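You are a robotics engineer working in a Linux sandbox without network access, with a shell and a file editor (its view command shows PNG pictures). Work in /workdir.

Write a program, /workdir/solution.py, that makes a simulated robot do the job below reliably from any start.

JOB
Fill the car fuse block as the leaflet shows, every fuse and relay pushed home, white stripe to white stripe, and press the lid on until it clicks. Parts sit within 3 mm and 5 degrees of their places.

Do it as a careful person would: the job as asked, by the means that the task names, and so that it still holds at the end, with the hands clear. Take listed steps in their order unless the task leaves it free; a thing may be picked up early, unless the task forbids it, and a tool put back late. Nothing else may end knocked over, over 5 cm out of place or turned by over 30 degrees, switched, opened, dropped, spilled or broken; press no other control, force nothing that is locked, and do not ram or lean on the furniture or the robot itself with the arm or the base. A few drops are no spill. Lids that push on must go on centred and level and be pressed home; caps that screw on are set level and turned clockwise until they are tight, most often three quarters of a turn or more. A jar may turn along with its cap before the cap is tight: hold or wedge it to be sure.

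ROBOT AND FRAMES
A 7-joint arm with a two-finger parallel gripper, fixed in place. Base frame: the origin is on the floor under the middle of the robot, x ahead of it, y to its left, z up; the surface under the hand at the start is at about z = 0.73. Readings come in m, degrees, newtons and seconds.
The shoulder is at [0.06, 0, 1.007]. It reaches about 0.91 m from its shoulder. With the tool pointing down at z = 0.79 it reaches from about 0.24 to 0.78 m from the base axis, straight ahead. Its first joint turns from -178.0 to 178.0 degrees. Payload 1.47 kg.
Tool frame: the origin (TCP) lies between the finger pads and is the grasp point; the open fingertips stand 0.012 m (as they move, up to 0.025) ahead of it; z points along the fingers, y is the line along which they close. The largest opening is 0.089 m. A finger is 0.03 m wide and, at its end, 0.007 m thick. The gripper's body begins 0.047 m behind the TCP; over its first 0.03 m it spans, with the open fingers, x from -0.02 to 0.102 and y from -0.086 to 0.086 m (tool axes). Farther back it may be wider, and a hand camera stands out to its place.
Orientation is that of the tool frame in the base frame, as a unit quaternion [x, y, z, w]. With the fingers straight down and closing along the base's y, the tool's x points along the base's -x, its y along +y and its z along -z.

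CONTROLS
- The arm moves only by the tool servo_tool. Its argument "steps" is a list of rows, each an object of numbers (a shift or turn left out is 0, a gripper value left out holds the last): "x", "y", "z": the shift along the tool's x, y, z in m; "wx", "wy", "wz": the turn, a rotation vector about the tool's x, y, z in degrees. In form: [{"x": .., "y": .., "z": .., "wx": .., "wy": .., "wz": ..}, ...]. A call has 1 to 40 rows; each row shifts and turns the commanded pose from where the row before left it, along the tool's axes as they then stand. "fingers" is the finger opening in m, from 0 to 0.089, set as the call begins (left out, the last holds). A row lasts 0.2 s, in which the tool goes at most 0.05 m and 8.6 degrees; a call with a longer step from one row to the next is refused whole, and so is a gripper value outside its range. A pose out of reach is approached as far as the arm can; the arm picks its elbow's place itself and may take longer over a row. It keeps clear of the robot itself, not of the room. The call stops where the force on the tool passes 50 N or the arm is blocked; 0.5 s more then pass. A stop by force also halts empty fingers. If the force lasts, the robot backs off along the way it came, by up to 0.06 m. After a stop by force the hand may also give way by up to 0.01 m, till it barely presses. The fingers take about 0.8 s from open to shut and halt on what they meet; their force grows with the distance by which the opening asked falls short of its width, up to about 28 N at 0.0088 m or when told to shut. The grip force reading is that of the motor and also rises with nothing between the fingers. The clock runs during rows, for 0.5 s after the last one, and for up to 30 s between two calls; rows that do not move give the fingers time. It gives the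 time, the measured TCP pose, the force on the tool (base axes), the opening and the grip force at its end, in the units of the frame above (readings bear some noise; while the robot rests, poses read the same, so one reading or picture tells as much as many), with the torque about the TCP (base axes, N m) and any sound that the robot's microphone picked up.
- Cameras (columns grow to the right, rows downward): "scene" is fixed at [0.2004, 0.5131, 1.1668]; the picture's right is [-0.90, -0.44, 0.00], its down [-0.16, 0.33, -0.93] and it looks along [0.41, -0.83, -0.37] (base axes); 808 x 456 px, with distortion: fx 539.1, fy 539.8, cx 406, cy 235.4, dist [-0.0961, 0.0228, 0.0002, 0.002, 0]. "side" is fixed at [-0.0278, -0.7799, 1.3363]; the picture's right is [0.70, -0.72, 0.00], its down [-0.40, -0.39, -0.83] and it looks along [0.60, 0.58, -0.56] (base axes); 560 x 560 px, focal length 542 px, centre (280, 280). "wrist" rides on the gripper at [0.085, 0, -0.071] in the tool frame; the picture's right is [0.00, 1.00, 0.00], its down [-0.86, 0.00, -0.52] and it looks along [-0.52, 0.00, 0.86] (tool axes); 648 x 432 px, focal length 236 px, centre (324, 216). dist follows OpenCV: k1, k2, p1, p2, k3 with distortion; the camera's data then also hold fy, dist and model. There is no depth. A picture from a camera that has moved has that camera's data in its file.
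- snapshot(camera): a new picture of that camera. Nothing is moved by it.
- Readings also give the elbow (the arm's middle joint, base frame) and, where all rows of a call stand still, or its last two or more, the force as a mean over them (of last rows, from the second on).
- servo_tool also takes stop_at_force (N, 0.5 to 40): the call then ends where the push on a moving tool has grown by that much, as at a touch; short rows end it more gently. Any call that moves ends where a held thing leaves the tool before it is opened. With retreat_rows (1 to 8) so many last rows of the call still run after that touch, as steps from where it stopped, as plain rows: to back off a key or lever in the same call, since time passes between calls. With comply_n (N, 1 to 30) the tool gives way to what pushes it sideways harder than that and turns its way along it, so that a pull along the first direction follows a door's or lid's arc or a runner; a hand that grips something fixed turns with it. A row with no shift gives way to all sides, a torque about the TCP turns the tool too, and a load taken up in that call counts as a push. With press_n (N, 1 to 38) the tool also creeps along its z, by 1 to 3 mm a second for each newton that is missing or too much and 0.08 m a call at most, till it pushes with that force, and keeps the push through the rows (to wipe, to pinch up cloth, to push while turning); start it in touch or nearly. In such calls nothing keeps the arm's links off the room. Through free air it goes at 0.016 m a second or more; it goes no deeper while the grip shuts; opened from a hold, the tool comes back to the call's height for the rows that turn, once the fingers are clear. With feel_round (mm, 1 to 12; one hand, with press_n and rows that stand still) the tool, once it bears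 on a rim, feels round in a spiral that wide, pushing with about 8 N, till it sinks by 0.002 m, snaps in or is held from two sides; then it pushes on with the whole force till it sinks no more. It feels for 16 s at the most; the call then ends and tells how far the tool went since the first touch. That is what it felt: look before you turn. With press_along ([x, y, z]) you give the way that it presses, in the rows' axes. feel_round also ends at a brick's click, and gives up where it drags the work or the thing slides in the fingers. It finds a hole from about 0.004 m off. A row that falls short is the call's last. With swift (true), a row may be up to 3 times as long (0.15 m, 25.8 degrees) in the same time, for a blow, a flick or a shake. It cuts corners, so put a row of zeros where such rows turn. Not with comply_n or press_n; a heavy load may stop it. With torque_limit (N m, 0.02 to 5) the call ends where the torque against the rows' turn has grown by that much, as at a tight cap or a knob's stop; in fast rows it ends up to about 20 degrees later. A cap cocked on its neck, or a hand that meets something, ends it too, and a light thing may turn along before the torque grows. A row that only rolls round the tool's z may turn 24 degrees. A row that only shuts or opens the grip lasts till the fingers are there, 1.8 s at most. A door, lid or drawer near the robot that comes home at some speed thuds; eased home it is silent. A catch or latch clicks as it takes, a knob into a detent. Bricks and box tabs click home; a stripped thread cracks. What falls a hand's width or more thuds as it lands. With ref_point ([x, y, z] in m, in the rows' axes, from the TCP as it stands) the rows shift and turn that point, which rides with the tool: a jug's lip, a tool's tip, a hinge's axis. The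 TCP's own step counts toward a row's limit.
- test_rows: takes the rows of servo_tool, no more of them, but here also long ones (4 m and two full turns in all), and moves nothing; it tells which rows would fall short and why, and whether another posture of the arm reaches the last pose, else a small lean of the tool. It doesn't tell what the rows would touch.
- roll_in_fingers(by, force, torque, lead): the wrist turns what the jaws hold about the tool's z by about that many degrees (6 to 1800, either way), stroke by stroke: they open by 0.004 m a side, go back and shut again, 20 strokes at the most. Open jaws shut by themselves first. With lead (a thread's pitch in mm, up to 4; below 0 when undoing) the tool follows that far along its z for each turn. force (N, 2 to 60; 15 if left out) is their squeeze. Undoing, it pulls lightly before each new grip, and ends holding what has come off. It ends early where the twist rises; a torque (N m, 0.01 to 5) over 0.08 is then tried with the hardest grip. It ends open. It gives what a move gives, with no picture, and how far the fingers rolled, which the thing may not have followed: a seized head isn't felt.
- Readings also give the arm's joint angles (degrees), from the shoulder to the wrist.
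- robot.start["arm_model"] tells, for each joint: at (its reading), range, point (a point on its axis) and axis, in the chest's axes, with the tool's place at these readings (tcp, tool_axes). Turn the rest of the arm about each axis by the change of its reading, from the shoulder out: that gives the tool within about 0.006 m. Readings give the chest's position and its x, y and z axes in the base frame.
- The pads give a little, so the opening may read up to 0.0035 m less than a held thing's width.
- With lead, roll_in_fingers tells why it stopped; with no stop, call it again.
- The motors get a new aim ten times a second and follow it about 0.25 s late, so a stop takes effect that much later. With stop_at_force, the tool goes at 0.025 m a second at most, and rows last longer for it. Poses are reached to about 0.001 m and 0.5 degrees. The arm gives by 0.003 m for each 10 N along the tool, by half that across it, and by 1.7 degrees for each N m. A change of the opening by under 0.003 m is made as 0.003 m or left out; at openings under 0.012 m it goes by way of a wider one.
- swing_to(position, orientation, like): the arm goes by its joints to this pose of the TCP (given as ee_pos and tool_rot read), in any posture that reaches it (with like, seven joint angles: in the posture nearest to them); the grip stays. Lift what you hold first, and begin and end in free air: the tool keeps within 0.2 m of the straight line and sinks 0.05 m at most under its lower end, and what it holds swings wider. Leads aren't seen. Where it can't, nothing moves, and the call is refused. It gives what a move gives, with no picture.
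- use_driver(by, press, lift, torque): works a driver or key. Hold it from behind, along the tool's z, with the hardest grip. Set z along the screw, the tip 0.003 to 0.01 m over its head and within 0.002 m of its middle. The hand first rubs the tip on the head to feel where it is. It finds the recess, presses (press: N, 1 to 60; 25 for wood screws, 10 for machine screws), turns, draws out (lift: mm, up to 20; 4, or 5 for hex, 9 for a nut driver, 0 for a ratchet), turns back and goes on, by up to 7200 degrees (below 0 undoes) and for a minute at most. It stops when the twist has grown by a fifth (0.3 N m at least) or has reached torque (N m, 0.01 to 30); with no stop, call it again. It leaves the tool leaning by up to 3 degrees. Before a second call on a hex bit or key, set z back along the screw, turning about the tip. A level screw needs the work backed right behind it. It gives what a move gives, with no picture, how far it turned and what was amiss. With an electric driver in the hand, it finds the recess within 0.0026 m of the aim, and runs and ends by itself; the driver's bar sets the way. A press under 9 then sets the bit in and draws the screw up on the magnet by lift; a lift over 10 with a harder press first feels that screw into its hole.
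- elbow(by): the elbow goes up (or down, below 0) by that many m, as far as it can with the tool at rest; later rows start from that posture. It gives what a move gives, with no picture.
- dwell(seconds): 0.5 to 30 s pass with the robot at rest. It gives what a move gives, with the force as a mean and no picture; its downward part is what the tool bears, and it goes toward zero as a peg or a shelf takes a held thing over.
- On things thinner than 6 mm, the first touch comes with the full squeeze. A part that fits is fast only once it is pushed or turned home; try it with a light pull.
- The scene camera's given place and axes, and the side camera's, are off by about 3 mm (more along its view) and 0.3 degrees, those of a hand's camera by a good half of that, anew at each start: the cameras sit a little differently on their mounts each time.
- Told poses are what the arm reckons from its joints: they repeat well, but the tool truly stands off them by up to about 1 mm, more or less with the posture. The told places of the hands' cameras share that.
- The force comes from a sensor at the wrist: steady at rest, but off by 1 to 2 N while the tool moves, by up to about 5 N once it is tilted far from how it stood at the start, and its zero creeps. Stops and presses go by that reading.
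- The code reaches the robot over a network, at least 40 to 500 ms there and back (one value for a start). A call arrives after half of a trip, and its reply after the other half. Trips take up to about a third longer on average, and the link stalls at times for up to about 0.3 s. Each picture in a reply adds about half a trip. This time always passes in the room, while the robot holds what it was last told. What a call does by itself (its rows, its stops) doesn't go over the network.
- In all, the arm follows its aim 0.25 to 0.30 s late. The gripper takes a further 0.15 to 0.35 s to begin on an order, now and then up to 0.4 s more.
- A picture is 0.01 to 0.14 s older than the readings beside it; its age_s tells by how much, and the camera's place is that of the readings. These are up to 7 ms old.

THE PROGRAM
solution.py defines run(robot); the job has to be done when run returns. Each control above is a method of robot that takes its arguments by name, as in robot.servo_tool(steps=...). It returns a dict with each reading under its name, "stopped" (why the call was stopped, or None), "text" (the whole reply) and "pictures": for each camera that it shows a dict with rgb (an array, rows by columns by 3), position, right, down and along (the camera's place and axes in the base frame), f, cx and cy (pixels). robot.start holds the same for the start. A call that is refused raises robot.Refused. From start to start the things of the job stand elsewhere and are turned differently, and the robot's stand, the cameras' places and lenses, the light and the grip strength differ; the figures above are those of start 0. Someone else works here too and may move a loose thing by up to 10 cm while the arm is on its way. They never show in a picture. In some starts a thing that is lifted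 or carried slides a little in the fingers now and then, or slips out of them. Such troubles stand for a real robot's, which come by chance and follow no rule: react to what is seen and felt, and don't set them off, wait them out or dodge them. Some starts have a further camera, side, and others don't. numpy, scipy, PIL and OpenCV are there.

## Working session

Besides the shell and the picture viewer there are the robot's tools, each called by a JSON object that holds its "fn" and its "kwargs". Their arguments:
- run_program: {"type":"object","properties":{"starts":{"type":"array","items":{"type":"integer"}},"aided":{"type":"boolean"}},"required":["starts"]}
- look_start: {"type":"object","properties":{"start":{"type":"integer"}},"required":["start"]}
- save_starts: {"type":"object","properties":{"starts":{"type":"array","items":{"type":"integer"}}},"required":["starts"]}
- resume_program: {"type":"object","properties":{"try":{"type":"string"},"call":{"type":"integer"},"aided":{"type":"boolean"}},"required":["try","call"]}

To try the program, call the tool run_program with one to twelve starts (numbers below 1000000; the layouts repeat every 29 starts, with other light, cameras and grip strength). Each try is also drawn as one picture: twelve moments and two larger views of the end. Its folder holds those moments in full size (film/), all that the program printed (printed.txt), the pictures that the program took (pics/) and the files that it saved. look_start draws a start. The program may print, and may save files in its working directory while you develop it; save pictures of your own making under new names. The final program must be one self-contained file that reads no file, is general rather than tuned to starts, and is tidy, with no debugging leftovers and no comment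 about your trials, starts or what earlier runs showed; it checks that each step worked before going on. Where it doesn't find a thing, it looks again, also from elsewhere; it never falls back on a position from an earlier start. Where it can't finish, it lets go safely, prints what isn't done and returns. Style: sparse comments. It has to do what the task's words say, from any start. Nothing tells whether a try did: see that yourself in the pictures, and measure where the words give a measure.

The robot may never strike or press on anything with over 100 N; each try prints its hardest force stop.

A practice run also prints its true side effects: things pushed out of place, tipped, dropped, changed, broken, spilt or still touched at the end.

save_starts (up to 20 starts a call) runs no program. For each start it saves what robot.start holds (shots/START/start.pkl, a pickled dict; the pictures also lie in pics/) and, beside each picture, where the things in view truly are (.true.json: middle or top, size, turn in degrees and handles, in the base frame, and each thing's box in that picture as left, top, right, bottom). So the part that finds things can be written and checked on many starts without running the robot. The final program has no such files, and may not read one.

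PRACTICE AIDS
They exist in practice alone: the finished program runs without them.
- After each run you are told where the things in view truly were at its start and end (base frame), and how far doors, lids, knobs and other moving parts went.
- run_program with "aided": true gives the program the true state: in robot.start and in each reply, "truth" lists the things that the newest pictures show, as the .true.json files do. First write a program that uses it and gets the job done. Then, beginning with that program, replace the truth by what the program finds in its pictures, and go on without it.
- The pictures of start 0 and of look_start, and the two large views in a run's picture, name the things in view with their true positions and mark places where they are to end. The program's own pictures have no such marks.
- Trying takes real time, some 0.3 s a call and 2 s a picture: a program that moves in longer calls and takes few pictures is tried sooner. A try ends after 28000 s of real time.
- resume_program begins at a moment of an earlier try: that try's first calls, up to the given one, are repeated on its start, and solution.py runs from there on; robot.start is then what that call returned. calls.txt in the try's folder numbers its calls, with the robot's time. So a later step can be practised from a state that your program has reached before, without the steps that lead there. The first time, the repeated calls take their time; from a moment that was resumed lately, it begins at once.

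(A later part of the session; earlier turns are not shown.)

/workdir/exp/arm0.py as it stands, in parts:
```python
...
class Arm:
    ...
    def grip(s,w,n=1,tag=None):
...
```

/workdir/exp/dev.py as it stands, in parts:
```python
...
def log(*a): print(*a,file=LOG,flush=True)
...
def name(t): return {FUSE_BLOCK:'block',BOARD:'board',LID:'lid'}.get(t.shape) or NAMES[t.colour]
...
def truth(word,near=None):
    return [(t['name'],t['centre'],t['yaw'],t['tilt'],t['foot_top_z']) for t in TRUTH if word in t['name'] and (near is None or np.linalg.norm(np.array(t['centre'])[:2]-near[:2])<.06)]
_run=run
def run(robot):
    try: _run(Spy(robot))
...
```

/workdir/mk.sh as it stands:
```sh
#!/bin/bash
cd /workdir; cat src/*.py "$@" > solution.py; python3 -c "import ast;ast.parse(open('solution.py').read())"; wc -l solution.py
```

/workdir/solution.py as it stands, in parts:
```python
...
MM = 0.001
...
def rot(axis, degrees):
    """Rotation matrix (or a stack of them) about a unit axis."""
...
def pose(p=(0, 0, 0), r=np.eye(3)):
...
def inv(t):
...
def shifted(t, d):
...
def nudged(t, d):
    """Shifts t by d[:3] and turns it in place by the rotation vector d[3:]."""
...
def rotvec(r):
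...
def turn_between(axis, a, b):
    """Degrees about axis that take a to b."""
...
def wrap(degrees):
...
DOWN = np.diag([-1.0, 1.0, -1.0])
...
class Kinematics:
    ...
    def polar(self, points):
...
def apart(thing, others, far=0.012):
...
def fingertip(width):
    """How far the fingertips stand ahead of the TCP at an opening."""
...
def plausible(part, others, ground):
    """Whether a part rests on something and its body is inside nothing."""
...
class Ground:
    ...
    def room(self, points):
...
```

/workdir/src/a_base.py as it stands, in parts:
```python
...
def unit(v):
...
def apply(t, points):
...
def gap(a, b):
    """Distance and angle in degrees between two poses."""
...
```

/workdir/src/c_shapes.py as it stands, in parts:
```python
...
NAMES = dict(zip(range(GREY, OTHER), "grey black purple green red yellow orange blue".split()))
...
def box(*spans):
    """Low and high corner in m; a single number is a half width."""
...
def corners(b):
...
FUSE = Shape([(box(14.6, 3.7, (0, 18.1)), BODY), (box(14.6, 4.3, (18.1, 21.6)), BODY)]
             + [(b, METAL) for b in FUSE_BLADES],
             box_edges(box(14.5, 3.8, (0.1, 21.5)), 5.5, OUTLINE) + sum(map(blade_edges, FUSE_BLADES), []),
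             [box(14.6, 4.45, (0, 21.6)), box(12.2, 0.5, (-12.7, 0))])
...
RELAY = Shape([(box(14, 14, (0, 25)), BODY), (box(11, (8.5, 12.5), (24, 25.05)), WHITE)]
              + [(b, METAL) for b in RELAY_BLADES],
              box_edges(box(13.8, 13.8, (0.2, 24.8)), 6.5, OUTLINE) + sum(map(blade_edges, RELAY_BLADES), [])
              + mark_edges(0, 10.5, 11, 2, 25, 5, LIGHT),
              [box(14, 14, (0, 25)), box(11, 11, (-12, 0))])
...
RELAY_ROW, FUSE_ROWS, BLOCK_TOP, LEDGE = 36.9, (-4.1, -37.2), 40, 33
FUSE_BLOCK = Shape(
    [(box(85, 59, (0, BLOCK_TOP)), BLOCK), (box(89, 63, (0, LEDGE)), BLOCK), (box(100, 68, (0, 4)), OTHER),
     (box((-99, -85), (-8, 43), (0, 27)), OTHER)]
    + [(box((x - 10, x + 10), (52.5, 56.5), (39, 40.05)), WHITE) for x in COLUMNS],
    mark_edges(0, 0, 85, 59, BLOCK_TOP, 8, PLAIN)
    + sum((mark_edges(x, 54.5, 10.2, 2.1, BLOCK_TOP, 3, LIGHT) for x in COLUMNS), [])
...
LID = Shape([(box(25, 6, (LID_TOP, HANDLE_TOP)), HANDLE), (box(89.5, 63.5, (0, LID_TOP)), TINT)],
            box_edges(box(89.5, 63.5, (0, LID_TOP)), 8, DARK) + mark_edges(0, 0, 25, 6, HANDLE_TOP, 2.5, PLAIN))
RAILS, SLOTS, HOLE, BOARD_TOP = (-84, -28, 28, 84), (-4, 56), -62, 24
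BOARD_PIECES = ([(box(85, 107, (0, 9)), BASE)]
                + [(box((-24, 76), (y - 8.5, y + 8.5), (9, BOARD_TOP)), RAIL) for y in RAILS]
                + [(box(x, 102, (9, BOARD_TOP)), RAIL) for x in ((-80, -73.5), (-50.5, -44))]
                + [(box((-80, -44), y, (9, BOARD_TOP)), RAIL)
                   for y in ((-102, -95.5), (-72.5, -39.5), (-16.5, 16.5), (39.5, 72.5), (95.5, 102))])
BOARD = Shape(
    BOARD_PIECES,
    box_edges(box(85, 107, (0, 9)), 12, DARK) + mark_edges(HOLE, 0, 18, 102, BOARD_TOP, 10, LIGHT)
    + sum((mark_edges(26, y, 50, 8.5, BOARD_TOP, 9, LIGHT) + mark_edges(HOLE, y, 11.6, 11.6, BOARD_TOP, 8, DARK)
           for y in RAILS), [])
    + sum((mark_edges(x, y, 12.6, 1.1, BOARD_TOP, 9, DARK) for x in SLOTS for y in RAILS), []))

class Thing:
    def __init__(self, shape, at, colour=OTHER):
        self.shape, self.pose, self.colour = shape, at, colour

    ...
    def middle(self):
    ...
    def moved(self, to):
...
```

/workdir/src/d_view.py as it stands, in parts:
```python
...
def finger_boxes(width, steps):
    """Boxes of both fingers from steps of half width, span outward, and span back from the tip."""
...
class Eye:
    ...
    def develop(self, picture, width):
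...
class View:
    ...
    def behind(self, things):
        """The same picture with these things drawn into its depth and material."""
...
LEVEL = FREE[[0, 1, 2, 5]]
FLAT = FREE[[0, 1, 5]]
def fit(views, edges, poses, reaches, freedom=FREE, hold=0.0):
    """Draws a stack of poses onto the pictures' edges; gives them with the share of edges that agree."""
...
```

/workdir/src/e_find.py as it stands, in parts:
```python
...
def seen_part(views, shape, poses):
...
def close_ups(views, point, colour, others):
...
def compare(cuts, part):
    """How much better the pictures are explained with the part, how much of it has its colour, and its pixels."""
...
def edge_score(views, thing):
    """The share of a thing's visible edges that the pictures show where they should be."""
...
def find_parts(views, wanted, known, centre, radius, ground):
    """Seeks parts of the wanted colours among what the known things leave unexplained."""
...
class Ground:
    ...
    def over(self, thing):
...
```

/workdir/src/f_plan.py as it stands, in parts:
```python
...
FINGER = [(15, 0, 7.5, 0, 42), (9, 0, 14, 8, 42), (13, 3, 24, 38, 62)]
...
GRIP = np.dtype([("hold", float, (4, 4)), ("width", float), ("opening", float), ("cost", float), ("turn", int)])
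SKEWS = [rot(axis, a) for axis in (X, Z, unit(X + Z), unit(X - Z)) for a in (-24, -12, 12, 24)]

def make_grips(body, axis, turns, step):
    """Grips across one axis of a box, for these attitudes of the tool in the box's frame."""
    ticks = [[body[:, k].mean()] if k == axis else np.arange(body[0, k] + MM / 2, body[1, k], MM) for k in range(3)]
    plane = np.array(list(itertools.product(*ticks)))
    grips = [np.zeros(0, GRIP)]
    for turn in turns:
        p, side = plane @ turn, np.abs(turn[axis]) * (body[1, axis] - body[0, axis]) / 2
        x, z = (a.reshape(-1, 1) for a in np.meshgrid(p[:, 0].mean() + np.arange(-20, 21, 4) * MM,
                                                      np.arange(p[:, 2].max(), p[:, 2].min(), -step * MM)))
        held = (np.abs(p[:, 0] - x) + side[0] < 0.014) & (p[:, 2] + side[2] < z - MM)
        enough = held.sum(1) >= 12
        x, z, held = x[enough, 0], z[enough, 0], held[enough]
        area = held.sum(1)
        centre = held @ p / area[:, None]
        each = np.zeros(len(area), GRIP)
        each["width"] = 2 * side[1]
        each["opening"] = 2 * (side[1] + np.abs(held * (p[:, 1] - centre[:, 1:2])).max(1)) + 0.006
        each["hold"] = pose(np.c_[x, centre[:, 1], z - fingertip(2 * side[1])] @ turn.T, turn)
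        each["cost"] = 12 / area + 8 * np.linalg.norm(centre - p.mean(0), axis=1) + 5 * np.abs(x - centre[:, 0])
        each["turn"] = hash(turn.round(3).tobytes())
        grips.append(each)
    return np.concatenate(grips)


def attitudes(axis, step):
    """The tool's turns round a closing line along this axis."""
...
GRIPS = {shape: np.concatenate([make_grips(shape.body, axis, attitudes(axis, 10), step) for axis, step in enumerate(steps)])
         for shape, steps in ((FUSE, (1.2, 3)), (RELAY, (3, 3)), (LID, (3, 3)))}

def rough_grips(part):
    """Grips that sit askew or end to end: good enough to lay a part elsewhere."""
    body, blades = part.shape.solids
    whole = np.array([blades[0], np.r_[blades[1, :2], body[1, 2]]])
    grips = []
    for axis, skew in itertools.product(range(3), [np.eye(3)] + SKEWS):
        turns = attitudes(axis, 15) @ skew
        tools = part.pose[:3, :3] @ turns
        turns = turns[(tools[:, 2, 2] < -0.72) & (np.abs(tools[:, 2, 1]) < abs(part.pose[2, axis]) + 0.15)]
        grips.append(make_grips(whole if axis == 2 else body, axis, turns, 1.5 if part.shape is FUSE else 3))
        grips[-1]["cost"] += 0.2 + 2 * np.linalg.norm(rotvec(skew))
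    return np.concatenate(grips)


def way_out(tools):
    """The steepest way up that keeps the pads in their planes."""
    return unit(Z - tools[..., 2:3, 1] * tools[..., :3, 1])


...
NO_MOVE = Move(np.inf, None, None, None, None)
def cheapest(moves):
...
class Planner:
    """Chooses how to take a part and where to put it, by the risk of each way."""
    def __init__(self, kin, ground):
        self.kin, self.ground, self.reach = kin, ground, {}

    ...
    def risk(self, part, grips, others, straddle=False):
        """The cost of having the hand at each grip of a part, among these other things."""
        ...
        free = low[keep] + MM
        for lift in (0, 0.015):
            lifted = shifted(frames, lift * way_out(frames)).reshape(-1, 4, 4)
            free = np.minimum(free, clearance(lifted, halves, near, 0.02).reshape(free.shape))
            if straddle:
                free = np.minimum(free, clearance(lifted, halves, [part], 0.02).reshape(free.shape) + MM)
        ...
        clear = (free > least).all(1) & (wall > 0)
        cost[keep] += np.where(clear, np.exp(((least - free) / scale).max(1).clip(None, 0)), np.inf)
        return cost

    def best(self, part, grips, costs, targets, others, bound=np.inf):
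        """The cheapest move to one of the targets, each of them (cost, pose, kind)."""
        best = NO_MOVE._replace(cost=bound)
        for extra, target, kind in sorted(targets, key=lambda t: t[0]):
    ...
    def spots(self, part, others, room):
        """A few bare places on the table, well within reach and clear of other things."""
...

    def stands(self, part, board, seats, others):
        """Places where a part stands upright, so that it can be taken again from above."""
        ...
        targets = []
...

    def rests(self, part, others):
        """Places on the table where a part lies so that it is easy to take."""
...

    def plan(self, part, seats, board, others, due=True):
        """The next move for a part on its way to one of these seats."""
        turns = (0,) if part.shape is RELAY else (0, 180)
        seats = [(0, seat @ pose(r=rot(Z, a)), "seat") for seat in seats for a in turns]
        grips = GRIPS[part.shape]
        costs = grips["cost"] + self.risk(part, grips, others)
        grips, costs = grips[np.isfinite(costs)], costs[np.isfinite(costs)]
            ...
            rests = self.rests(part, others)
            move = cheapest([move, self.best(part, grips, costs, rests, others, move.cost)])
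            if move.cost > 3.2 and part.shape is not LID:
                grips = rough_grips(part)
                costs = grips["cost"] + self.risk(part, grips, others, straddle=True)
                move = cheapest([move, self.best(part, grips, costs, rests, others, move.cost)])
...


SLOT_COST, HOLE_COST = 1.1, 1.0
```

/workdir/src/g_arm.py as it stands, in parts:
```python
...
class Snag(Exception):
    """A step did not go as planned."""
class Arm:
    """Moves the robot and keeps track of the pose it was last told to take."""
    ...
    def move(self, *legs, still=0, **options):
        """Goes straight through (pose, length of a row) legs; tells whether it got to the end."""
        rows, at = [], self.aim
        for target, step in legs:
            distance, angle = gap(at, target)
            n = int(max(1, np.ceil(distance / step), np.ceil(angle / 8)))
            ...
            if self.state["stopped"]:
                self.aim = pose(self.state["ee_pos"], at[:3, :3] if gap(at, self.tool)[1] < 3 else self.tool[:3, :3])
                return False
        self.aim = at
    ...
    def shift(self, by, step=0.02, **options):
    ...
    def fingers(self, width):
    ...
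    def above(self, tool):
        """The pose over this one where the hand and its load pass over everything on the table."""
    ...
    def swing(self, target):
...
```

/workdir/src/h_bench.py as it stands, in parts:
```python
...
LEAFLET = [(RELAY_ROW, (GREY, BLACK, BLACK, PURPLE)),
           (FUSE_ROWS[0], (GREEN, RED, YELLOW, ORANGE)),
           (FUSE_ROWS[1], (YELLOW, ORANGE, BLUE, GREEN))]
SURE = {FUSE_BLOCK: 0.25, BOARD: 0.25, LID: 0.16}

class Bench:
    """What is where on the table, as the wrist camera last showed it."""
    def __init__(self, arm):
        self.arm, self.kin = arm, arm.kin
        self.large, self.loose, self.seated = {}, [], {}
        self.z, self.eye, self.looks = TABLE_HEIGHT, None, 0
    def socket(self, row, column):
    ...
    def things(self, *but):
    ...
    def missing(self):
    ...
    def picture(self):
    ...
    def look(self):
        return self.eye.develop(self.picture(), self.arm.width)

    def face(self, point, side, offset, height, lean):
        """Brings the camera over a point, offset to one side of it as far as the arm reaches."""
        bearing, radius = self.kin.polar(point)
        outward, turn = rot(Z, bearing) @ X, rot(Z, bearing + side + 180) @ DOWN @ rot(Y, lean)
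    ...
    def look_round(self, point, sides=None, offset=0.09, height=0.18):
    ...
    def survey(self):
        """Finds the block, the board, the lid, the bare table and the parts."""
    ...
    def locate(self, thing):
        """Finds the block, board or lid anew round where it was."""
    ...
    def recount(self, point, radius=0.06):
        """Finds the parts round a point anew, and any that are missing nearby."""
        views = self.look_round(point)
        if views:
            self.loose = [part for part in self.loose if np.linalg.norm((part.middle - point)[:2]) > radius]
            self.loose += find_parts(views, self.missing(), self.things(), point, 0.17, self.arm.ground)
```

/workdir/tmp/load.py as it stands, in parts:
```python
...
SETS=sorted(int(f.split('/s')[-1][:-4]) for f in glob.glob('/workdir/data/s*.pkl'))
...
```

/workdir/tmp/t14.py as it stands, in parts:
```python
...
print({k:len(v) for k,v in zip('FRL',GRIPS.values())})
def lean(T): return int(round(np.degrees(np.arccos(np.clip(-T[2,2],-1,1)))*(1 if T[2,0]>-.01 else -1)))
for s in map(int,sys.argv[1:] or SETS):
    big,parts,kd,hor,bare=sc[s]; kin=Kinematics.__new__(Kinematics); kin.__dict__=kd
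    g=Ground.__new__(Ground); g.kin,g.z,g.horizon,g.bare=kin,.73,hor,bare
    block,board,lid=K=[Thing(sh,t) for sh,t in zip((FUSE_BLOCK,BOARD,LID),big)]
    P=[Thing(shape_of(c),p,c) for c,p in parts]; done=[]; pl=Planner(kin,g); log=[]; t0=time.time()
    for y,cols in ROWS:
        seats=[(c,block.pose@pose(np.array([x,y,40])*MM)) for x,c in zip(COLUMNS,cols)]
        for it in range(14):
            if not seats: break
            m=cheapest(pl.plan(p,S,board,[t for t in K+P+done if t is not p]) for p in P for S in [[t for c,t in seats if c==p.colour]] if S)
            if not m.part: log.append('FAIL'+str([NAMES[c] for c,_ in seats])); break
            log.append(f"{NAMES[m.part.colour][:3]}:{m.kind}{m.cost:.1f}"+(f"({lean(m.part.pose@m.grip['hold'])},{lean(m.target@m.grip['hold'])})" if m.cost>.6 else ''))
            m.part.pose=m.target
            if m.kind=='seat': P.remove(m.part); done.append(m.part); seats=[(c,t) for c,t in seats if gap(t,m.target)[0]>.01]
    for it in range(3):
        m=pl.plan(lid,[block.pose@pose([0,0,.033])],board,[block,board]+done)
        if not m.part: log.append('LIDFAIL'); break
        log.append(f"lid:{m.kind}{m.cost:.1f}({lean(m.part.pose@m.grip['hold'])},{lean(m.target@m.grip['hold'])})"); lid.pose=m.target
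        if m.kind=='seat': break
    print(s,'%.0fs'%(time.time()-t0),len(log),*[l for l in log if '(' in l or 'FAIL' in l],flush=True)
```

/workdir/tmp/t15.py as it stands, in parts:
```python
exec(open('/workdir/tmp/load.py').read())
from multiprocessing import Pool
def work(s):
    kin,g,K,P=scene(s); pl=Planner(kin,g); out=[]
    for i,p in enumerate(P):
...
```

```bash
cd /workdir && wc -l src/*; ls runs/010_start9 runs/010_start9/pics | head -20; grep -v '^   pic\|swing<face' runs/010_start9/log.txt | cut -c1-230
```

```text
   79 src/a_base.py
   80 src/b_kin.py
  156 src/c_shapes.py
   32 src/c_solids.py
  201 src/d_view.py
  163 src/e_find.py
  200 src/f_plan.py
  110 src/g_arm.py
  111 src/h_bench.py
 1132 total
runs/010_start9:
calls.txt
film
film.png
log.txt
pics
pics.pkl
printed.txt
solution.py

runs/010_start9/pics:
000_scene.json
000_scene.png
000_side.json
000_side.png
000_wrist.json
000_wrist.png
002_wrist.json
002_wrist.png
005_wrist.json
0.7300249756825233 [<block [ 507.2 -292.9  750. ] t0 y1>, <board [607.1  -1.6 742. ] t0 y-90>, <lid [ 609.1 -518.9  758. ] t0 y-117>, <blue [ 587.5 -121.8  733.6] t87 y-145>, <orange [605.   15.6 743.2] t86 y-176>, <orange [735.3 
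PART <orange [605.   15.6 743.2] t86 y-176> [-23.6  -2.5  13.5]
   48.8 swing<run  [605.4  21.5 837. ] F [-0.4  0.   0.3] w 88.7 
   50.9 fingers<run {'fingers': 0.0} [605.3  21.5 837. ] F [-0.3  0.1  0.3] w 0.0 
[('orange maxi fuse', [0.605, 0.015, 0.743], -175.0, 87, [0.737, 0.748])] [('fuse and relay board', [0.607, -0.002, 0.742], -90.0, 0, [0.73, 0.754])]
   55.9 run<run {'stop_at_force': 3} [605.2  21.2 771.1] F [-0.2 -0.2  1.2] w 0.0 stopped in row 12: the force on the tool changed by as much 
   57.2 run<run  [605.3  21.2 771. ] F [-0.4 -0.2  2.3] w 0.0 
   59.1 run<run  [605.3  10.5 771. ] F [-0.4  0.8  2.5] w 0.0 
   61.0 run<run  [605.3  -2.  770.9] F [0.2 1.2 2.6] w 0.0 
   63.0 run<run  [604.5 -14.2 770.9] F [0.2 1.2 2.6] w 0.0 
   64.5 rise<run  [604.1 -14.3 849.4] F [0.  0.  0.1] w 0.0 
   66.4 fingers<run {'fingers': 0.0889} [604.4 -14.4 849.4] F [ 0.  -0.1  0.2] w 88.7 
[('orange maxi fuse', [0.604, -0.021, 0.743], -175.0, 87, [0.737, 0.748])] [('fuse and relay board', [0.607, -0.002, 0.742], -90.0, 0, [0.73, 0.754])]
DRAGGED <orange [604.3 -20.2 743. ] t88 y-176> [12.2 -3.2 13.2]
   80.9 swing<run  [604.5 -20.5 837.9] F [ 0.   0.1 -0.2] w 88.7 
   82.6 fingers<run {'fingers': 0.042} [604.7 -20.4 836.6] F [-0.3  0.1  0. ] w 41.9 
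   87.5 run<run {'stop_at_force': 3} [604.3 -20.9 763.3] F [-0.7  0.4  0.4] w 41.9 stopped in row 11: the force on the tool changed by as much 
depth [ 0.  -0.7 -0.1]
   88.9 run<run  [604.6 -20.8 764.2] F [-0.1  0.3  0. ] w 41.9 
   90.8 fingers<run {'fingers': 0.0} [604.6 -20.9 764.3] F [-0.   0.2  0.1] w 34.4 
   92.5 rise<run  [604.3 -20.4 849.5] F [ 0.1 -0.1 -0.2] w 34.4 
[('orange maxi fuse', [0.604, -0.021, 0.828], -176.0, 87, [0.823, 0.833])]
   94.3 swing<run  [576.6 241.  849.9] F [-0.2  0.1 -0.1] w 34.4 
   96.2 run<run  [576.8 240.1 756.5] F [ 0.   0.1 -0.1] w 34.4 
   97.5 fingers<run {'fingers': 0.045} [576.7 240.1 756.5] F [ 0.1  0.1 -0. ] w 45.5 
   99.3 rise<run  [576.7 240.2 848. ] F [ 0.2 -0.2 -0.2] w 45.5 
[('orange maxi fuse', [0.576, 0.24, 0.734], -176.0, 87, [0.728, 0.739])]
PART <yellow [667.5 -63.4 742.9] t86 y-13> [67.9 59.  13.4]
   101.8 swing<run  [668.2 -62.1 848.4] F [ 0.2  0.  -0.1] w 45.5 
   104.1 fingers<run {'fingers': 0.042} [667.9 -63.  848.1] F [ 0.2  0.1 -0.1] w 42.5 
   108.0 run<run {'stop_at_force': 3} [667.6 -63.4 778. ] F [-0.2 -0.3  0.3] w 42.5 stopped in row 4: the force on the tool changed by as much a
depth [ 0.1 -0.  14.6]
   109.3 run<run  [667.4 -63.3 779.1] F [ 0.1 -0.2  0. ] w 42.5 
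   111.0 fingers<run {'fingers': 0.0} [667.4 -63.4 779. ] F [ 0.1 -0.2  0. ] w 0.0 
   112.5 rise<run  [667.7 -63.  849.6] F [0.3 0.  0.2] w 0.0 
[('yellow maxi fuse', [0.668, -0.064, 0.743], -13.0, 87, [0.737, 0.748])]
   115.4 swing<run  [487.9 344.9 849.2] F [ 0.5 -0.2  0.4] w 0.0 
   118.1 run<run  [487.7 346.  757. ] F [-0.1 -0.4 -0.1] w 0.0 
   119.6 fingers<run {'fingers': 0.045} [487.8 346.  756.7] F [-0.1 -0.4 -0.2] w 45.2 
   121.3 rise<run  [487.3 346.2 848.4] F [-0.1  0.  -0.3] w 45.2 
[]
PART <green [662.3  26.1 742.7] t87 y-73> [-25.9  49.1  13. ]
   123.6 swing<run  [656.5  24.  848.5] F [ 0.3  0.6 -0.5] w 45.2 
   125.1 fingers<run {'fingers': 0.0} [656.8  24.4 848.6] F [ 0.2  0.6 -0.3] w 0.0 
[('green maxi fuse', [0.662, 0.026, 0.743], 108.0, 87, [0.737, 0.748])] [('fuse and relay board', [0.607, -0.002, 0.742], -90.0, 0, [0.73, 0.754])]
   129.3 run<run {'stop_at_force': 3} [656.8  24.4 778.3] F [-0.3 -0.2  0.7] w 0.0 stopped in row 6: the force on the tool changed by as much a
   130.6 run<run  [656.9  24.4 778.3] F [-0.3 -0.1  2.3] w 0.0 
   132.5 run<run  [656.5  12.8 778.5] F [-0.7  1.5  3.1] w 0.0 
   134.4 run<run  [655.8   0.3 778.6] F [0.1 1.8 3.4] w 0.0 
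   136.3 run<run  [656.2 -11.1 778.2] F [-0.8  1.5  3.4] w 0.0 
   137.9 rise<run  [655.5 -11.8 848.5] F [-0.2  0.1 -0.1] w 0.0 
   139.8 fingers<run {'fingers': 0.0889} [655.9 -11.6 849. ] F [-0.4  0.1 -0.1] w 88.7 
[('green maxi fuse', [0.663, 0.023, 0.743], 107.0, 87, [0.737, 0.748])] [('fuse and relay board', [0.607, -0.005, 0.742], -90.0, 0, [0.73, 0.754])]
DRAGGED <green [663.  23. 743.] t87 y-73> [-22.8  49.8  13.4]
   152.8 swing<run  [663.6  22.8 837.3] F [-0.2  0.3  0. ] w 88.7 
   154.3 fingers<run {'fingers': 0.042} [663.5  22.9 837.2] F [-0.1  0.1  0. ] w 41.6 
   157.8 run<run {'stop_at_force': 3} [663.7  22.9 778.1] F [-0.1  0.2  0.8] w 41.6 stopped in row 4: the force on the tool changed by as much a
depth [ 0.7 -0.1 14.7]
   159.1 run<run  [663.3  22.7 779.9] F [-0.1  0.1  0.2] w 41.6 
   160.7 fingers<run {'fingers': 0.0} [663.3  22.7 779.8] F [-0.2  0.1  0.2] w 0.0 
   162.2 rise<run  [662.3  22.8 849.2] F [-0.8  0.1 -0.4] w 0.0 
[('green maxi fuse', [0.663, 0.023, 0.743], 107.0, 87, [0.737, 0.748])]
   165.3 swing<run  [ 396.1 -460.   848.9] F [ 0.1  0.1 -0.6] w 0.0 
   168.0 run<run  [ 395.1 -461.1  756.3] F [0.  0.1 0. ] w 0.0 
   169.6 fingers<run {'fingers': 0.045} [ 395.1 -461.   756.1] F [-0.3  0.1 -0.1] w 45.5 
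   171.3 rise<run  [ 394.9 -461.1  848.2] F [-0.1  0.2 -0.5] w 45.5 
[]
```

```bash
cd /workdir
python3 - <<'E'
c=open('src/c_shapes.py').read()
c=c.replace('''for x in SLOTS for y in RAILS), []))''','''for x in SLOTS for y in RAILS), []),
    [box(85, 107, (0, 8))] + [b for b, _ in BOARD_PIECES[1:]])''')
open('src/c_shapes.py','w').write(c)
c=open('src/f_plan.py').read()
c=c.replace("np.arange(p[:, 2].max(), p[:, 2].min(), -step * MM)))","np.arange(p[:, 2].max() + side[2] + 3 * MM, p[:, 2].min(), -step * MM)))")
a=c.index("def rough_grips");b=c.index("def way_out")
c=c[:a]+'''def rough_grips(part, skews=SKEWS, steep=0.72):
    """Grips that may sit askew or end to end: good enough to lay a part elsewhere."""
    body, blades = part.shape.solids
    whole = np.array([blades[0], np.r_[blades[1, :2], body[1, 2]]])
    grips = []
    for axis, skew in itertools.product(range(3), skews):
        turns = attitudes(axis, 15) @ skew
        tools = part.pose[:3, :3] @ turns
        turns = turns[(tools[:, 2, 2] < -steep) & (np.abs(tools[:, 2, 1]) < abs(part.pose[2, axis]) + 0.15)]
        grips.append(make_grips(whole if axis == 2 else body, axis, turns, 1.2 if part.shape is FUSE else 3))
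        grips[-1]["cost"] += 2 * np.linalg.norm(rotvec(skew))
    return np.concatenate(grips)


def touches(kin, thing, point):
    """Ways to set the shut fingertips on a point of a thing, given as grips."""
    across = rot(Z, kin.polar(point)[0]) @ Y
    leans = np.repeat([0, 10, 20, 35], 24)
    heading = turn_between(Z, X, thing.pose[:3, np.abs(thing.pose[2, :3]).argmin()])
    turns = rot(across, -leans) @ rot(Z, heading + np.arange(96) * 15) @ DOWN
    tips = np.c_[-np.tanh(turns[:, 2, :2] * 30) * [0.015, 0.006], np.full(96, fingertip(0))]
    grips = np.zeros(96, GRIP)
    grips["hold"] = inv(thing.pose) @ pose(point, turns) @ pose(-tips)
    grips["cost"], grips["turn"] = leans / 60, np.arange(96)
    return grips


'''+c[b:]
c=c.replace("SKEWS = [rot(axis, a)","SKEWS = [np.eye(3)] + [rot(axis, a)")
c=c.replace('''    def plan(self''','''    def drag(self, part, board, others):
        """The best way to slide a part under the fingertips to where it can be gripped."""
        up = np.abs(part.pose[2, :3]).argmax()
        top = part.middle + part.pose[:3, up] * np.sign(part.pose[2, up]) * np.ptp(part.shape.body[:, up]) / 2
        grips = np.concatenate([touches(self.kin, part, top + side * part.pose[:3, k])
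                                for k in range(3) if k != up for side in (0.003, -0.003)])
        costs = grips["cost"] + self.risk(part, grips, others)
        grips, costs = grips[np.isfinite(costs)], costs[np.isfinite(costs)]
        plain = rough_grips(part, SKEWS[:1], 0.85)
        plain = plain[plain["cost"] < 0.7]
        askew = wrap(4 * turn_between(Z, part.pose[:3, (up + 1) % 3], board.pose[:3, 0])) / 4
        tight = min(apart(part.moved(shifted(part.pose, 0.002 * Z)), others), 0) - 0.4 * MM
        targets = []
        for heading, turn, far in itertools.product(range(0, 360, 15), (0, askew), (0.015, 0.03, 0.05)):
            way = [part.moved(nudged(part.pose, s * np.r_[far * rot(Z, heading) @ board.pose[:3, 0], 0, 0, np.radians(turn)]))
                   for s in (1, 0.5, 0.25, 0.75, 0.1)]
            if (all(apart(t.moved(shifted(t.pose, 0.002 * Z)), others) > tight for t in way)
                    and plausible(way[0], others, self.ground) and self.ground.room(way[0].middle) > 0.03):
                then = np.min(plain["cost"] + self.risk(way[0], plain, others), initial=3)
                targets.append((3.3 + 6 * far + then, way[0].pose, "drag"))
        return self.best(part, grips, costs, targets, others)

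    def plan(self''')
c=c.replace('''                move = cheapest([move, self.best(part, grips, costs, rests, others, move.cost)])
        loose''','''                move = cheapest([move, self.best(part, grips, costs, rests, others, move.cost)])
        if move.cost > 4.2 and part.shape is not LID:
            move = cheapest([move, self.drag(part, board, others)])
        loose''')
open('src/f_plan.py','w').write(c)
c=open('tmp/t14.py').read()
c=c.replace("for s in map(int,sys.argv[1:] or SETS):","def work(s):").replace("if m.cost>.6 else","if m.cost>dict(seat=.6,stand=2,hole=2.3,slot=2.3,rest=3.7,drag=0)[m.kind] else").replace('''log.append(f"lid:''','''m.cost>.4 and log.append(f"lid:''')
c+='''from multiprocessing import Pool
with Pool(2) as pool: pool.map(work,list(map(int,sys.argv[1:] or SETS)),1)
'''
open('tmp/t14.py','w').write(c)
E
export OMP_NUM_THREADS=1; time python3 tmp/t14.py
```

```text
{'F': 19034, 'R': 17240, 'L': 15110}
1 34s 31 gre:rest4.0(4,0) ora:drag4.3(0,0) ora:drag4.2(0,0) ora:drag4.2(0,0) ora:drag4.2(0,0) ora:drag4.2(0,0) ora:drag4.2(0,0)
0 34s 27
2 52s 32 gre:drag3.9(0,0) gre:hole2.3(37,-50) red:drag4.6(0,0) blu:seat1.4(-37,10) yel:hole3.2(36,-50) gre:drag3.8(0,0) lid:rest1.8(70,70)
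3 72s 31 ora:drag3.7(0,0) ora:hole2.6(-18,70) yel:drag4.1(0,0) yel:hole2.9(-32,60) gre:drag4.4(0,0) lid:seat1.0(20,20)
4 44s 29 yel:rest3.8(4,0) lid:seat0.5(10,10)
8 46s 30 ora:drag3.8(0,0) gre:rest4.1(3,0) lid:seat0.6(10,10)
5 91s 34 red:hole2.9(37,-50) gre:rest3.7(4,0) ora:drag4.0(0,0) yel:drag3.8(0,0) ora:rest4.3(3,0) gre:drag4.8(0,0) gre:rest3.8(-4,0) lid:rest1.2(40,40)
10 40s 28 blu:hole2.5(-29,60) ora:hole2.7(61,-40) yel:drag3.8(0,0) gre:rest4.1(3,0) lid:seat0.6(10,10)
9 78s 33 gre:drag4.1(-10,-10) yel:rest4.1(-4,0) ora:drag4.3(0,0) gre:rest4.5(25,-8) lid:seat0.8(10,10)
11 30s 26 yel:seat1.9(66,-20) red:drag3.7(0,0) ora:drag3.7(0,0)
12 58s 33 ora:drag3.9(0,0) ora:hole2.9(-33,60) ora:drag4.4(0,0) yel:drag4.5(0,0)
13 50s 29 bla:seat1.6(72,-10) yel:drag3.7(0,0) yel:drag3.9(10,10) yel:hole2.8(-37,50) lid:seat0.5(10,10)
16 50s 31 lid:rest1.1(-40,-40)
18 70s 33 gre:drag3.7(0,0) ora:drag3.7(0,0) blu:drag3.9(0,0) yel:drag4.0(0,0) gre:drag4.2(10,10)
20 40s 24 yel:seat0.6(46,0) ora:drag3.7(0,0) gre:drag4.4(0,0)
21 54s 37 gre:seat0.6(10,10) ora:hole2.6(-37,40) red:hole2.8(-36,50) yel:drag6.5(0,0) yel:drag6.4(0,0) yel:drag6.4(0,0) yel:drag4.2(0,0) blu:hole2.5(-27,60) ora:drag4.3(0,0) yel:drag6.4(0,0) yel:drag6.4(0,0) yel:drag6.4(0,0) yel:drag6.4(0,0) yel:drag6.4(0,0) yel:drag6.4(0,0) lid:rest1.2(50,50)
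22 50s 28 gre:hole2.5(-24,60) ora:rest4.1(4,0) gre:rest4.3(-4,0)
23 50s 32 gre:seat1.1(47,-20) yel:hole3.1(48,-40) red:drag3.8(0,0) red:hole2.5(-18,70) yel:drag3.8(0,0) ora:drag3.8(0,0) blu:drag4.3(0,0) gre:drag6.6(-10,-10) gre:drag6.6(10,10) gre:drag6.6(-10,-10) lid:rest1.6(60,60)
real	8m11.438s
user	14m55.020s
sys	0m26.223s
```

```bash
cd /workdir && python3 - <<'E'
c=open('src/g_arm.py').read()
c=c.replace('''        rows, at = [], self.aim
        for target, step in legs:
''','''        rows, at, path = [], self.aim, []
        for target, step in legs:
            path.append(np.linspace(at[:3, 3], target[:3, 3], 400))
''')
c=c.replace('''                self.aim = pose(self.state["ee_pos"], at[:3, :3] if gap(at, self.tool)[1] < 3 else self.tool[:3, :3])
''','''                path = np.vstack(path)
                self.aim = pose(path[np.linalg.norm(path - self.tool[:3, 3], axis=1).argmin()], at[:3, :3])
                if np.any(np.greater(gap(self.aim, self.tool), (0.005, 3))):
                    self.aim = self.tool
''')
open('src/g_arm.py','w').write(c)
c=open('src/f_plan.py').read()
c=c.replace("self.kin, self.ground, self.reach = kin, ground, {}","self.kin, self.ground, self.reach, self.shunned = kin, ground, {}, []")
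c=c.replace('''clip(None, 0)), np.inf)
        return cost
''','''clip(None, 0)), np.inf)
        for failed in self.shunned:
            cost += (0.6 * np.exp(-(np.linalg.norm(tools[:, :3, 3] - failed[:3, 3], axis=1) / 0.025) ** 2)
                     * np.exp(-((tools - failed)[:, :3, :3] ** 2).sum((1, 2))))
        return cost
''')
open('src/f_plan.py','w').write(c)
c=open('src/h_bench.py').read()
c=c.replace("self.large, self.loose, self.seated = {}, [], {}","self.large, self.loose, self.seated, self.doubts = {}, [], {}, []")
c=c.replace('''        return self.eye.develop(self.picture(), self.arm.width)
''','''        return self.eye.develop(self.picture(), self.arm.width)

    def tool_of(self, view):
        return view.camera @ inv(self.eye.mount)
''')
c=c.replace('''        views = self.look_round(point)
        if views:
''','''        self.doubts = [p for p in self.doubts if np.linalg.norm((p - point)[:2]) > 0.8 * radius]
        if views := self.look_round(point):
            self.track(views)
''')
c+='''
    def search(self, colours):
        """Looks over the table, nearest the work first, until no part of these colours is missing."""
        block, board = self.large[FUSE_BLOCK].middle, self.large[BOARD].middle
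        bare, seen = self.arm.ground.bare, []
        for point in [block, board, *bare[np.argsort(np.linalg.norm(bare - (block + board) / 2, axis=1))]]:
            if not colours & set(self.missing()) or len(seen) > 20:
                break
            if all(np.linalg.norm(point - p) > 0.16 for p in seen):
                seen.append(point)
                self.recount(point)

    def track(self, views):
        """Follows the block, the board and the lid in new pictures; tells whether they are where they were."""
        unmoved = True
        for thing in list(self.large.values()):
            clear = [view.behind(self.things(thing)) for view in views
                     if np.linalg.norm(view.camera[:3, 3] - thing.middle) < 0.36]
            if not clear or seen_part(clear, thing.shape, thing.pose[None])[0] < 0.25:
                continue
            before, riders = thing.pose, [part for part in self.loose if self.arm.ground.over(part) > 0.006
                                          and apart(part, [thing]) < 0.004]
            poses, score = fit(clear, thing.shape.edges, before @ pose(SHUFFLES), (4, 3, 2, 1.5, 1.5), FLAT)
            if score.max() > 0.85 * SURE[thing.shape]:
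                thing.pose = poses[score.argmax()]
            else:
                self.locate(thing)
                unmoved = False
            for part in riders:
                part.pose = thing.pose @ inv(before) @ part.pose
            if gap(before, thing.pose)[0] > 0.01:
                self.doubts += [part.middle for part in self.loose if apart(part, [thing, thing.moved(before)]) < 0.01]
        return unmoved

    def sight(self, view, part):
        """A part's pose, trimmed to a new picture; None if it is not there."""
        cuts = close_ups([view], part.middle, part.colour, self.things(part))
        if not cuts or compare(cuts, part)[2] < 250:
            return part.pose
        trimmed = part.moved(fit(cuts, part.shape.edges, part.pose[None], (3, 2, 1.5, 1.5), FLAT, hold=1)[0][0])
        near = np.all(np.less(gap(part.pose, trimmed.pose), (0.003, 7)))
        return trimmed.pose if near and edge_score(cuts, trimmed) + 0.3 * compare(cuts, trimmed)[1] > 0.55 else None

    def audit(self, view, point):
        """Notes the parts that a picture misses; tells whether all is as expected round a point."""
        unmoved = self.track([view])
        for part in self.loose:
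            if not part.trusted and self.sight(view, part) is None:
                near = np.linalg.norm(part.middle - point) < 0.05
                if near or compare(close_ups([view], part.middle, part.colour, self.things(part)), part)[1] < 0.3:
                    self.doubts.append(part.middle)
                    unmoved &= not near
        return unmoved
'''
c=c.replace("SURE = {","SHUFFLES = np.array([(0, 0, 0), (4, 0, 0), (-4, 0, 0), (0, 4, 0), (0, -4, 0)]) * MM\nSURE = {")
c=c.replace('''            self.loose = [part for part in self.loose if np.linalg.norm((part.middle - point)[:2]) > radius]
            self.loose += find_parts(views, self.missing(), self.things(), point, 0.17, self.arm.ground)
''','''            before = [part for part in self.loose if np.linalg.norm((part.middle - point)[:2]) < radius]
            self.loose = [part for part in self.loose if part not in before]
            for part in find_parts(views, self.missing(), self.things(), point, 0.17, self.arm.ground):
                part.trusted = any(np.linalg.norm(part.middle - t.middle) < 0.002 for t in before)
                self.loose.append(part)
''')
open('src/h_bench.py','w').write(c)
c=open('src/c_shapes.py').read()
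c=c.replace("self.shape, self.pose, self.colour = shape, at, colour","self.shape, self.pose, self.colour, self.trusted = shape, at, colour, False")
open('src/c_shapes.py','w').write(c)
E
cat > src/i_job.py <<'E'


# ---------------------------------------------------------------- the job

TOUCH = 3
PUSHES = (16, 28, 40)
PROBES = np.array([(0, 0), (0, 1), (0, -1), (1.5, 0), (-1.5, 0), (0, 2), (0, -2), (1.5, 1), (-1.5, -1), (1.5, -1), (-1.5, 1)])


class Job:
    def __init__(self, robot):
        self.arm = Arm(robot)
        self.bench = Bench(self.arm)
        self.planner = self.grip = None
        self.closed = False

    def lower(self, tool, beyond=0.0, **options):
        """Comes down to a pose, ready to stop at a touch; gives how far above it the hand ended."""
        out = way_out(tool)
        legs = [(shifted(tool, lift * out), step) for lift, step in ((0.025, 0.02), (0.005, 0.004), (-beyond, 0.0015))]
        self.arm.move(*[leg for leg in legs[:2] if leg[0][2, 3] < self.arm.aim[2, 3]], legs[2],
                      stop_at_force=TOUCH, **options)
        return (self.arm.aim - tool)[:3, 3] @ out

    def withdraw(self):
        out = shifted(self.arm.aim, 0.02 * way_out(self.arm.aim))
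        self.arm.move((out, 0.007), (self.arm.above(out), 0.025))

    def fail(self, why):
        self.planner.shunned.append(self.arm.aim)
        self.bench.doubts.append(apply(self.arm.aim, 0.02 * Z))
        raise Snag(why)

    def approach(self, part, grip):
        """Hovers over a part, makes sure of it and its neighbours, and gives the hand's pose for the grip."""
        bench = self.bench
        self.arm.swing(self.arm.above(part.pose @ grip["hold"]))
        view = bench.look()
        if not bench.audit(view, part.middle):
            raise Snag("things have moved")
        if part.shape is not LID and (seen := bench.sight(view, part)) is not None:
            part.pose = seen
        for each in bench.loose:
            each.trusted = False
        return part.pose @ grip["hold"]

    def drag(self, move):
        arm, part = self.arm, move.part
        way = move.target @ inv(part.pose)
        tool = self.approach(part, move.grip)
        if abs(self.lower(tool, 0.006, fingers=0.0)) > 0.005:
            self.fail("the fingertips missed the part")
        arm.shift(-MM * Z)
        arm.move((way @ arm.aim, 0.003), stop_at_force=4)
        self.planner.shunned.append(tool)
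        self.bench.doubts.append(apply(way, part.middle))
        self.withdraw()

    def take(self, part, grip):
        arm, bench = self.arm, self.bench
        tool = self.approach(part, grip)
        pads = np.vstack([corners(b) for b in finger_boxes(grip["width"], FINGER[:1])])
        spare = apply(tool, pads)[:, 2].min() - part.middle[2] + 0.004
        feel = part.shape is FUSE and abs(part.pose[2, 1]) > 0.99 and spare < 0.003
        short = self.lower(tool, spare + 0.003 if feel else 0, fingers=float(grip["opening"]))
        if short > 0.003:
            self.fail("the fingers met something on the way down")
        if feel and arm.state["stopped"]:
            part.pose = shifted(part.pose, np.clip(short + spare, -0.0015, 0.0015) * Z)
        if feel or arm.state["stopped"]:
            arm.shift(max(spare if feel else 0, 0.0006) * Z, 0.002)
        arm.fingers(0)
        if abs(arm.width - grip["width"]) > 0.005 + 0.5 * (grip["opening"] - grip["width"] - 0.006):
            arm.fingers(grip["opening"])
            self.fail("the fingers did not close on the part")
        arm.load, self.grip = part.moved(inv(arm.aim) @ part.pose), grip
        bench.doubts += [t.middle for t in bench.loose if t is not part and apart(t, [part]) < 0.0015]
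        if part.shape is LID:
            self.last_lid = bench.large.pop(LID)
        else:
            bench.loose.remove(part)
        up = shifted(arm.aim, 0.018 * Z)
        arm.move((up, 0.005), (arm.above(up), 0.02))

    def check_hold(self):
        if self.arm.width < 0.004:
            self.arm.load = None
            self.bench.doubts.append(apply(self.arm.tool, 0.02 * Z))
            raise Snag("the part slipped out")

    def gauge(self):
        """Takes a picture, measures how the load sits in the fingers, and gives the picture with the load in it."""
        self.check_hold()
        load, view = self.arm.load, self.bench.look()
        tool = self.bench.tool_of(view)
        held = load.moved(tool @ load.pose)
        x, y, z = tool[:3, :3].T
        slides = np.array([np.r_[x, 0 * x], np.r_[z, 0 * z], np.r_[0 * y, y]])
        cuts = [view] if load.shape is LID else close_ups([view], held.middle, held.colour, [])
        (steady,), (score,) = fit(cuts, load.shape.edges, held.pose[None], (3, 2, 1.5, 1.5), slides, hold=3)
        starts = np.array([nudged(held.pose, np.array(d) @ slides)
                           for d in itertools.product((0, -0.004, 0.004), (0, -0.004, 0.004, 0.008), (0, -0.2, 0.2))])
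        poses, scores = fit(cuts, load.shape.edges, starts, (7, 5, 3, 2, 1.5, 1.5), slides)
        self.dbg = score, scores.max(), inv(held.pose) @ steady, inv(held.pose) @ poses[scores.argmax()]  #DEV
        held.pose = poses[scores.argmax()] if scores.max() > 1.15 * score + 0.03 else steady
        if load.shape is RELAY:
            held.pose = max(held.pose @ pose(r=rot(Z, (0, 90, 180, 270))), key=lambda t: compare(cuts, held.moved(t))[0])
        load.pose = inv(tool) @ held.pose
        return view.behind([held])

    def carry(self, move, seats):
        """Brings the load over its place and gives the move as it then stands."""
        arm, bench = self.arm, self.bench
        for _ in range(4):
            self.check_hold()
            base = self.base_of(move)
            before, hold = base.pose, arm.load.pose
            arm.swing(arm.above(move.target @ inv(hold)))
            unmoved = bench.audit(self.gauge(), move.target[:3, 3])
            if unmoved and np.all(np.less(gap(hold, arm.load.pose), (0.003, 6))):
                return move._replace(target=base.pose @ inv(before) @ move.target)
            move = self.planner.place(arm.load, self.grip, seats(), bench.large[BOARD], bench.things())
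            if not move.part:
                break
        raise Snag("there is no way to put the part in place")

    def base_of(self, move):
        return self.bench.large[FUSE_BLOCK if move.kind == "seat" else BOARD]

    def enter(self, move):
        """Feels the blades, or the lid's rim, into their place; gives the hand's pose for when they are home."""
        arm, base = self.arm, self.base_of(move)
        place = inv(base.pose) @ move.target
        depth = (BLOCK_TOP - LEDGE) * MM if arm.load.shape is LID else 0.012
        lift = (depth + 0.004) * Z
        if self.lower(shifted(move.target @ inv(arm.load.pose), lift + 0.003 * Z), still=1) > 0.004:
            self.fail("something is in the way")
        view = self.gauge()
        clear = [view.behind(self.bench.things(base))]
        seen = fit(clear, base.shape.edges, base.pose[None], (3, 2, 1.5, 1.5), LEVEL, hold=10)[0][0]
        home = arm.aim @ inv(self.bench.tool_of(view)) @ seen @ place @ inv(arm.load.pose)
        for probe in PROBES * (1.1 if move.kind == "slot" else 1.8) * MM:
            tool = shifted(home, move.target[:3, :2] @ probe)
            arm.move((shifted(arm.aim, max(0, (tool - arm.aim)[2, 3] + lift[2]) * Z), 0.004), (shifted(tool, lift), 0.004), still=1)
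            short = self.lower(tool)
            self.check_hold()
            if short < depth - 0.003:
                return tool
        self.fail("the part does not go in")

    def press(self, home):
        """Pushes straight down, harder each time, until it clicks; the last stretch makes up for the arm's give."""
        arm = self.arm
        inward = unit((arm.kin.shoulder - home[:3, 3]) * [1, 1, 0])
        for force in PUSHES:
            end = shifted(arm.aim, min(0, (home - arm.aim)[2, 3]) * Z)
            arm.move((end, 0.002), (shifted(end, (0.004 + 0.0008 * force) * (0.45 * inward - Z)), 0.0025), stop_at_force=force)
            if arm.heard:
                return True
        return False

    def release(self):
        arm = self.arm
        put = arm.load.moved(arm.aim @ arm.load.pose)
        arm.fingers(max(self.grip["opening"], arm.width + 0.006))
        arm.load = None
        self.withdraw()
        return put

    def perform(self, move, seats):
        if move.kind == "drag":
            return self.drag(move)
        arm, bench = self.arm, self.bench
        self.take(move.part, move.grip)
        move = self.carry(move, seats)
        arm.heard = False
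        if move.kind in ("rest", "stand"):
            if self.lower(move.target @ inv(arm.load.pose), 0.003) > 0.008:
                self.fail("something is in the way")
        else:
            home = self.enter(move)
            if move.kind == "seat" and not self.press(home):
                self.fail("the part does not click home")
        self.check_hold()
        put = self.release()
        if put.shape is LID:
            bench.large[LID], self.closed = put.moved(move.target), move.kind == "seat"
        elif move.kind == "seat":
            bench.seated[min(np.ndindex(3, 4), key=lambda place: gap(bench.socket(*place), move.target)[0])] = put
        else:
            bench.loose.append(put.moved(move.target))

    def choose(self, seats_for):
        """The best move for a part that is due, or else for one that is in its way."""
        bench, board = self.bench, self.bench.large[BOARD]
        due = [part for part in bench.loose if seats_for(part)]
        due.sort(key=lambda part: -part.pose[2, 2])
        best = NO_MOVE
        for part in due:
            best = cheapest([best, self.planner.plan(part, seats_for(part), board, bench.things(part))])
            if best.cost < 2:
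                break
        return best

    def recover(self):
        """Gets the hand empty and up again."""
        arm, bench = self.arm, self.bench
        self.withdraw()
        if arm.load and arm.width > 0.004:
            held = arm.load.moved(arm.aim @ arm.load.pose)
            for spot, bearing in self.planner.spots(held, bench.things(), 0.17 if held.shape is LID else 0.09):
                turn = rot(Z, bearing - arm.kin.polar(held.middle)[0]) @ held.pose[:3, :3]
                put = held.moved(pose(spot, turn))
                tool = shifted(put.pose, -arm.ground.over(put) * Z) @ inv(arm.load.pose)
                with contextlib.suppress(Snag):
                    arm.swing(arm.above(tool))
                    break
            self.lower(shifted(arm.aim, -arm.ground.over(held.moved(arm.aim @ arm.load.pose)) * Z), 0.003)
            bench.doubts.append(self.release().middle)
        arm.load = None

    def fill(self, row):
        bench, colours = self.bench, LEAFLET[row][1]

        def seats_for(part):
            return [bench.socket(row, i) for i, colour in enumerate(colours)
                    if colour == part.colour and (row, i) not in bench.seated]

        for _ in range(40):
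            wanted = {colour for i, colour in enumerate(colours) if (row, i) not in bench.seated}
            if not wanted:
                return
            try:
                while bench.doubts:
                    bench.recount(bench.doubts[-1])
                bench.search(wanted)
                move = self.choose(seats_for)
                if not move.part:
                    break
                self.perform(move, lambda: seats_for(move.part))
            except Snag:
                self.recover()
        raise Snag("a row could not be filled")

    def close(self):
        bench = self.bench

        def seats():
            return [shifted(bench.large[FUSE_BLOCK].pose, LEDGE * MM * Z)]

        for _ in range(3):
            try:
                lid = bench.large.setdefault(LID, getattr(self, "last_lid", None))
                bench.locate(lid)
                self.perform(self.planner.plan(lid, seats(), None, bench.things(lid)), seats)
                if self.closed:
                    return
            except Snag:
                self.recover()
        raise Snag("the lid is not on")

    def run(self):
        self.bench.survey()
        self.planner = Planner(self.arm.kin, self.arm.ground)
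        for row in range(len(LEAFLET)):
            self.fill(row)
        self.close()


def run(robot):
    job = Job(robot)
    try:
        job.run()
    except Snag as snag:
        print(f"Not done: {snag}.")
E
python3 - <<'E'
c=open('/workdir/src/f_plan.py').read()
c=c.replace('''        turns = (0,) if part.shape is RELAY else (0, 180)
        seats = [(0, seat @ pose(r=rot(Z, a)), "seat") for seat in seats for a in turns]
        grips = GRIPS[part.shape]
''','''        seats, grips = self.seats(part, seats), GRIPS[part.shape]
''')
c=c.replace('''    def stands(self''','''    def seats(self, part, sockets):
        turns = (0,) if part.shape is RELAY else (0, 180)
        return [(0, socket @ pose(r=rot(Z, a)), "seat") for socket in sockets for a in turns]

    def stands(self''')
c=c.replace('''

SLOT_COST, HOLE''','''
    def place(self, load, grip, seats, board, others):
        """The best place for a part as it now sits in the fingers."""
        grips, targets = np.array([grip]), self.seats(load, seats)
        grips["hold"] = inv(load.pose)
        part = load.moved(board.pose)
        if load.shape is not LID:
            targets += self.stands(part, board, targets, others)
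        return self.best(part, grips, np.zeros(1), targets + self.rests(part, others), others)


SLOT_COST, HOLE''')
open('/workdir/src/f_plan.py','w').write(c)
c=open('/workdir/exp/dev.py').read()
c=c.replace("_run=run\n",'''def lean(T): return int(round(np.degrees(np.arccos(np.clip(-T[2,2],-1,1)))*(1 if T[2,0]>-.01 else -1)))
def d6(T): return f"{T[:3,3]*1000}{np.degrees(rotvec(T[:3,:3]))}"
def mv(m): return f"{m.kind} {m.cost:.2f} {m.part} lean {lean(m.part.pose@m.grip['hold'])},{lean(m.target@m.grip['hold'])} w{m.grip['width']*1000:.0f} g{m.grip['cost']:.2f} -> {m.target[:3,3]*1000}" if m.part else 'NO MOVE'
def hook(cls,n,pre=None,post=None):
    f=getattr(cls,n)
    def traced(*a,**k):
        x=pre(*a) if pre else None
        r=f(*a,**k)
        if post: post(r,x,*a)
        return r
    setattr(cls,n,traced)
def _snag(s,m): Exception.__init__(s,m); log('SNAG',m)
Snag.__init__=_snag
hook(Job,'perform',lambda s,m,*a:log('MOVE',mv(m)))
hook(Planner,'place',None,lambda r,x,*a:log('REPLACE',mv(r)))
hook(Job,'lower',None,lambda r,x,*a:log('   short %.1f'%(r*1000)))
hook(Job,'gauge',lambda s:s.arm.load and s.arm.load.pose,lambda r,x,s:log(' gauge %.2f %.2f'%s.dbg[:2],d6(s.dbg[2]),d6(s.dbg[3]),'JUMP' if gap(x@s.dbg[2],s.arm.load.pose)[0]>1e-5 else '',s.arm.load.moved(s.bench.tool_of(r)@s.arm.load.pose),truth(name(s.arm.load),s.arm.aim[:3,3])))
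hook(Bench,'recount',lambda s,*a:list(s.loose),lambda r,x,s,*a:log('RECOUNT',a[0]*1000,'old',[t for t in x if t not in s.loose],'new',[t for t in s.loose if t not in x],'missing',[NAMES[c] for c in s.missing()]))
hook(Bench,'locate',lambda s,t:t.pose,lambda r,x,s,t:log('LOCATE',t,d6(inv(x)@t.pose)))
hook(Bench,'survey',None,lambda r,x,s:log('SURVEY',s.z,s.things(),s.missing()))
hook(Bench,'sight',None,lambda r,x,s,v,p:r is None and log(' unsighted',p,'pic',len(PICS)))
hook(Bench,'track',lambda s,v:{t:t.pose for t in s.large.values()},lambda r,x,s,v:[log(' tracked',t,d6(inv(p)@t.pose)) for t,p in x.items() if gap(p,t.pose)[0]>.0018])
_run=run
''')
open('/workdir/exp/dev.py','w').write(c)
E
cd /workdir; ./mk.sh exp/dev.py
```

```text
1583 solution.py
```

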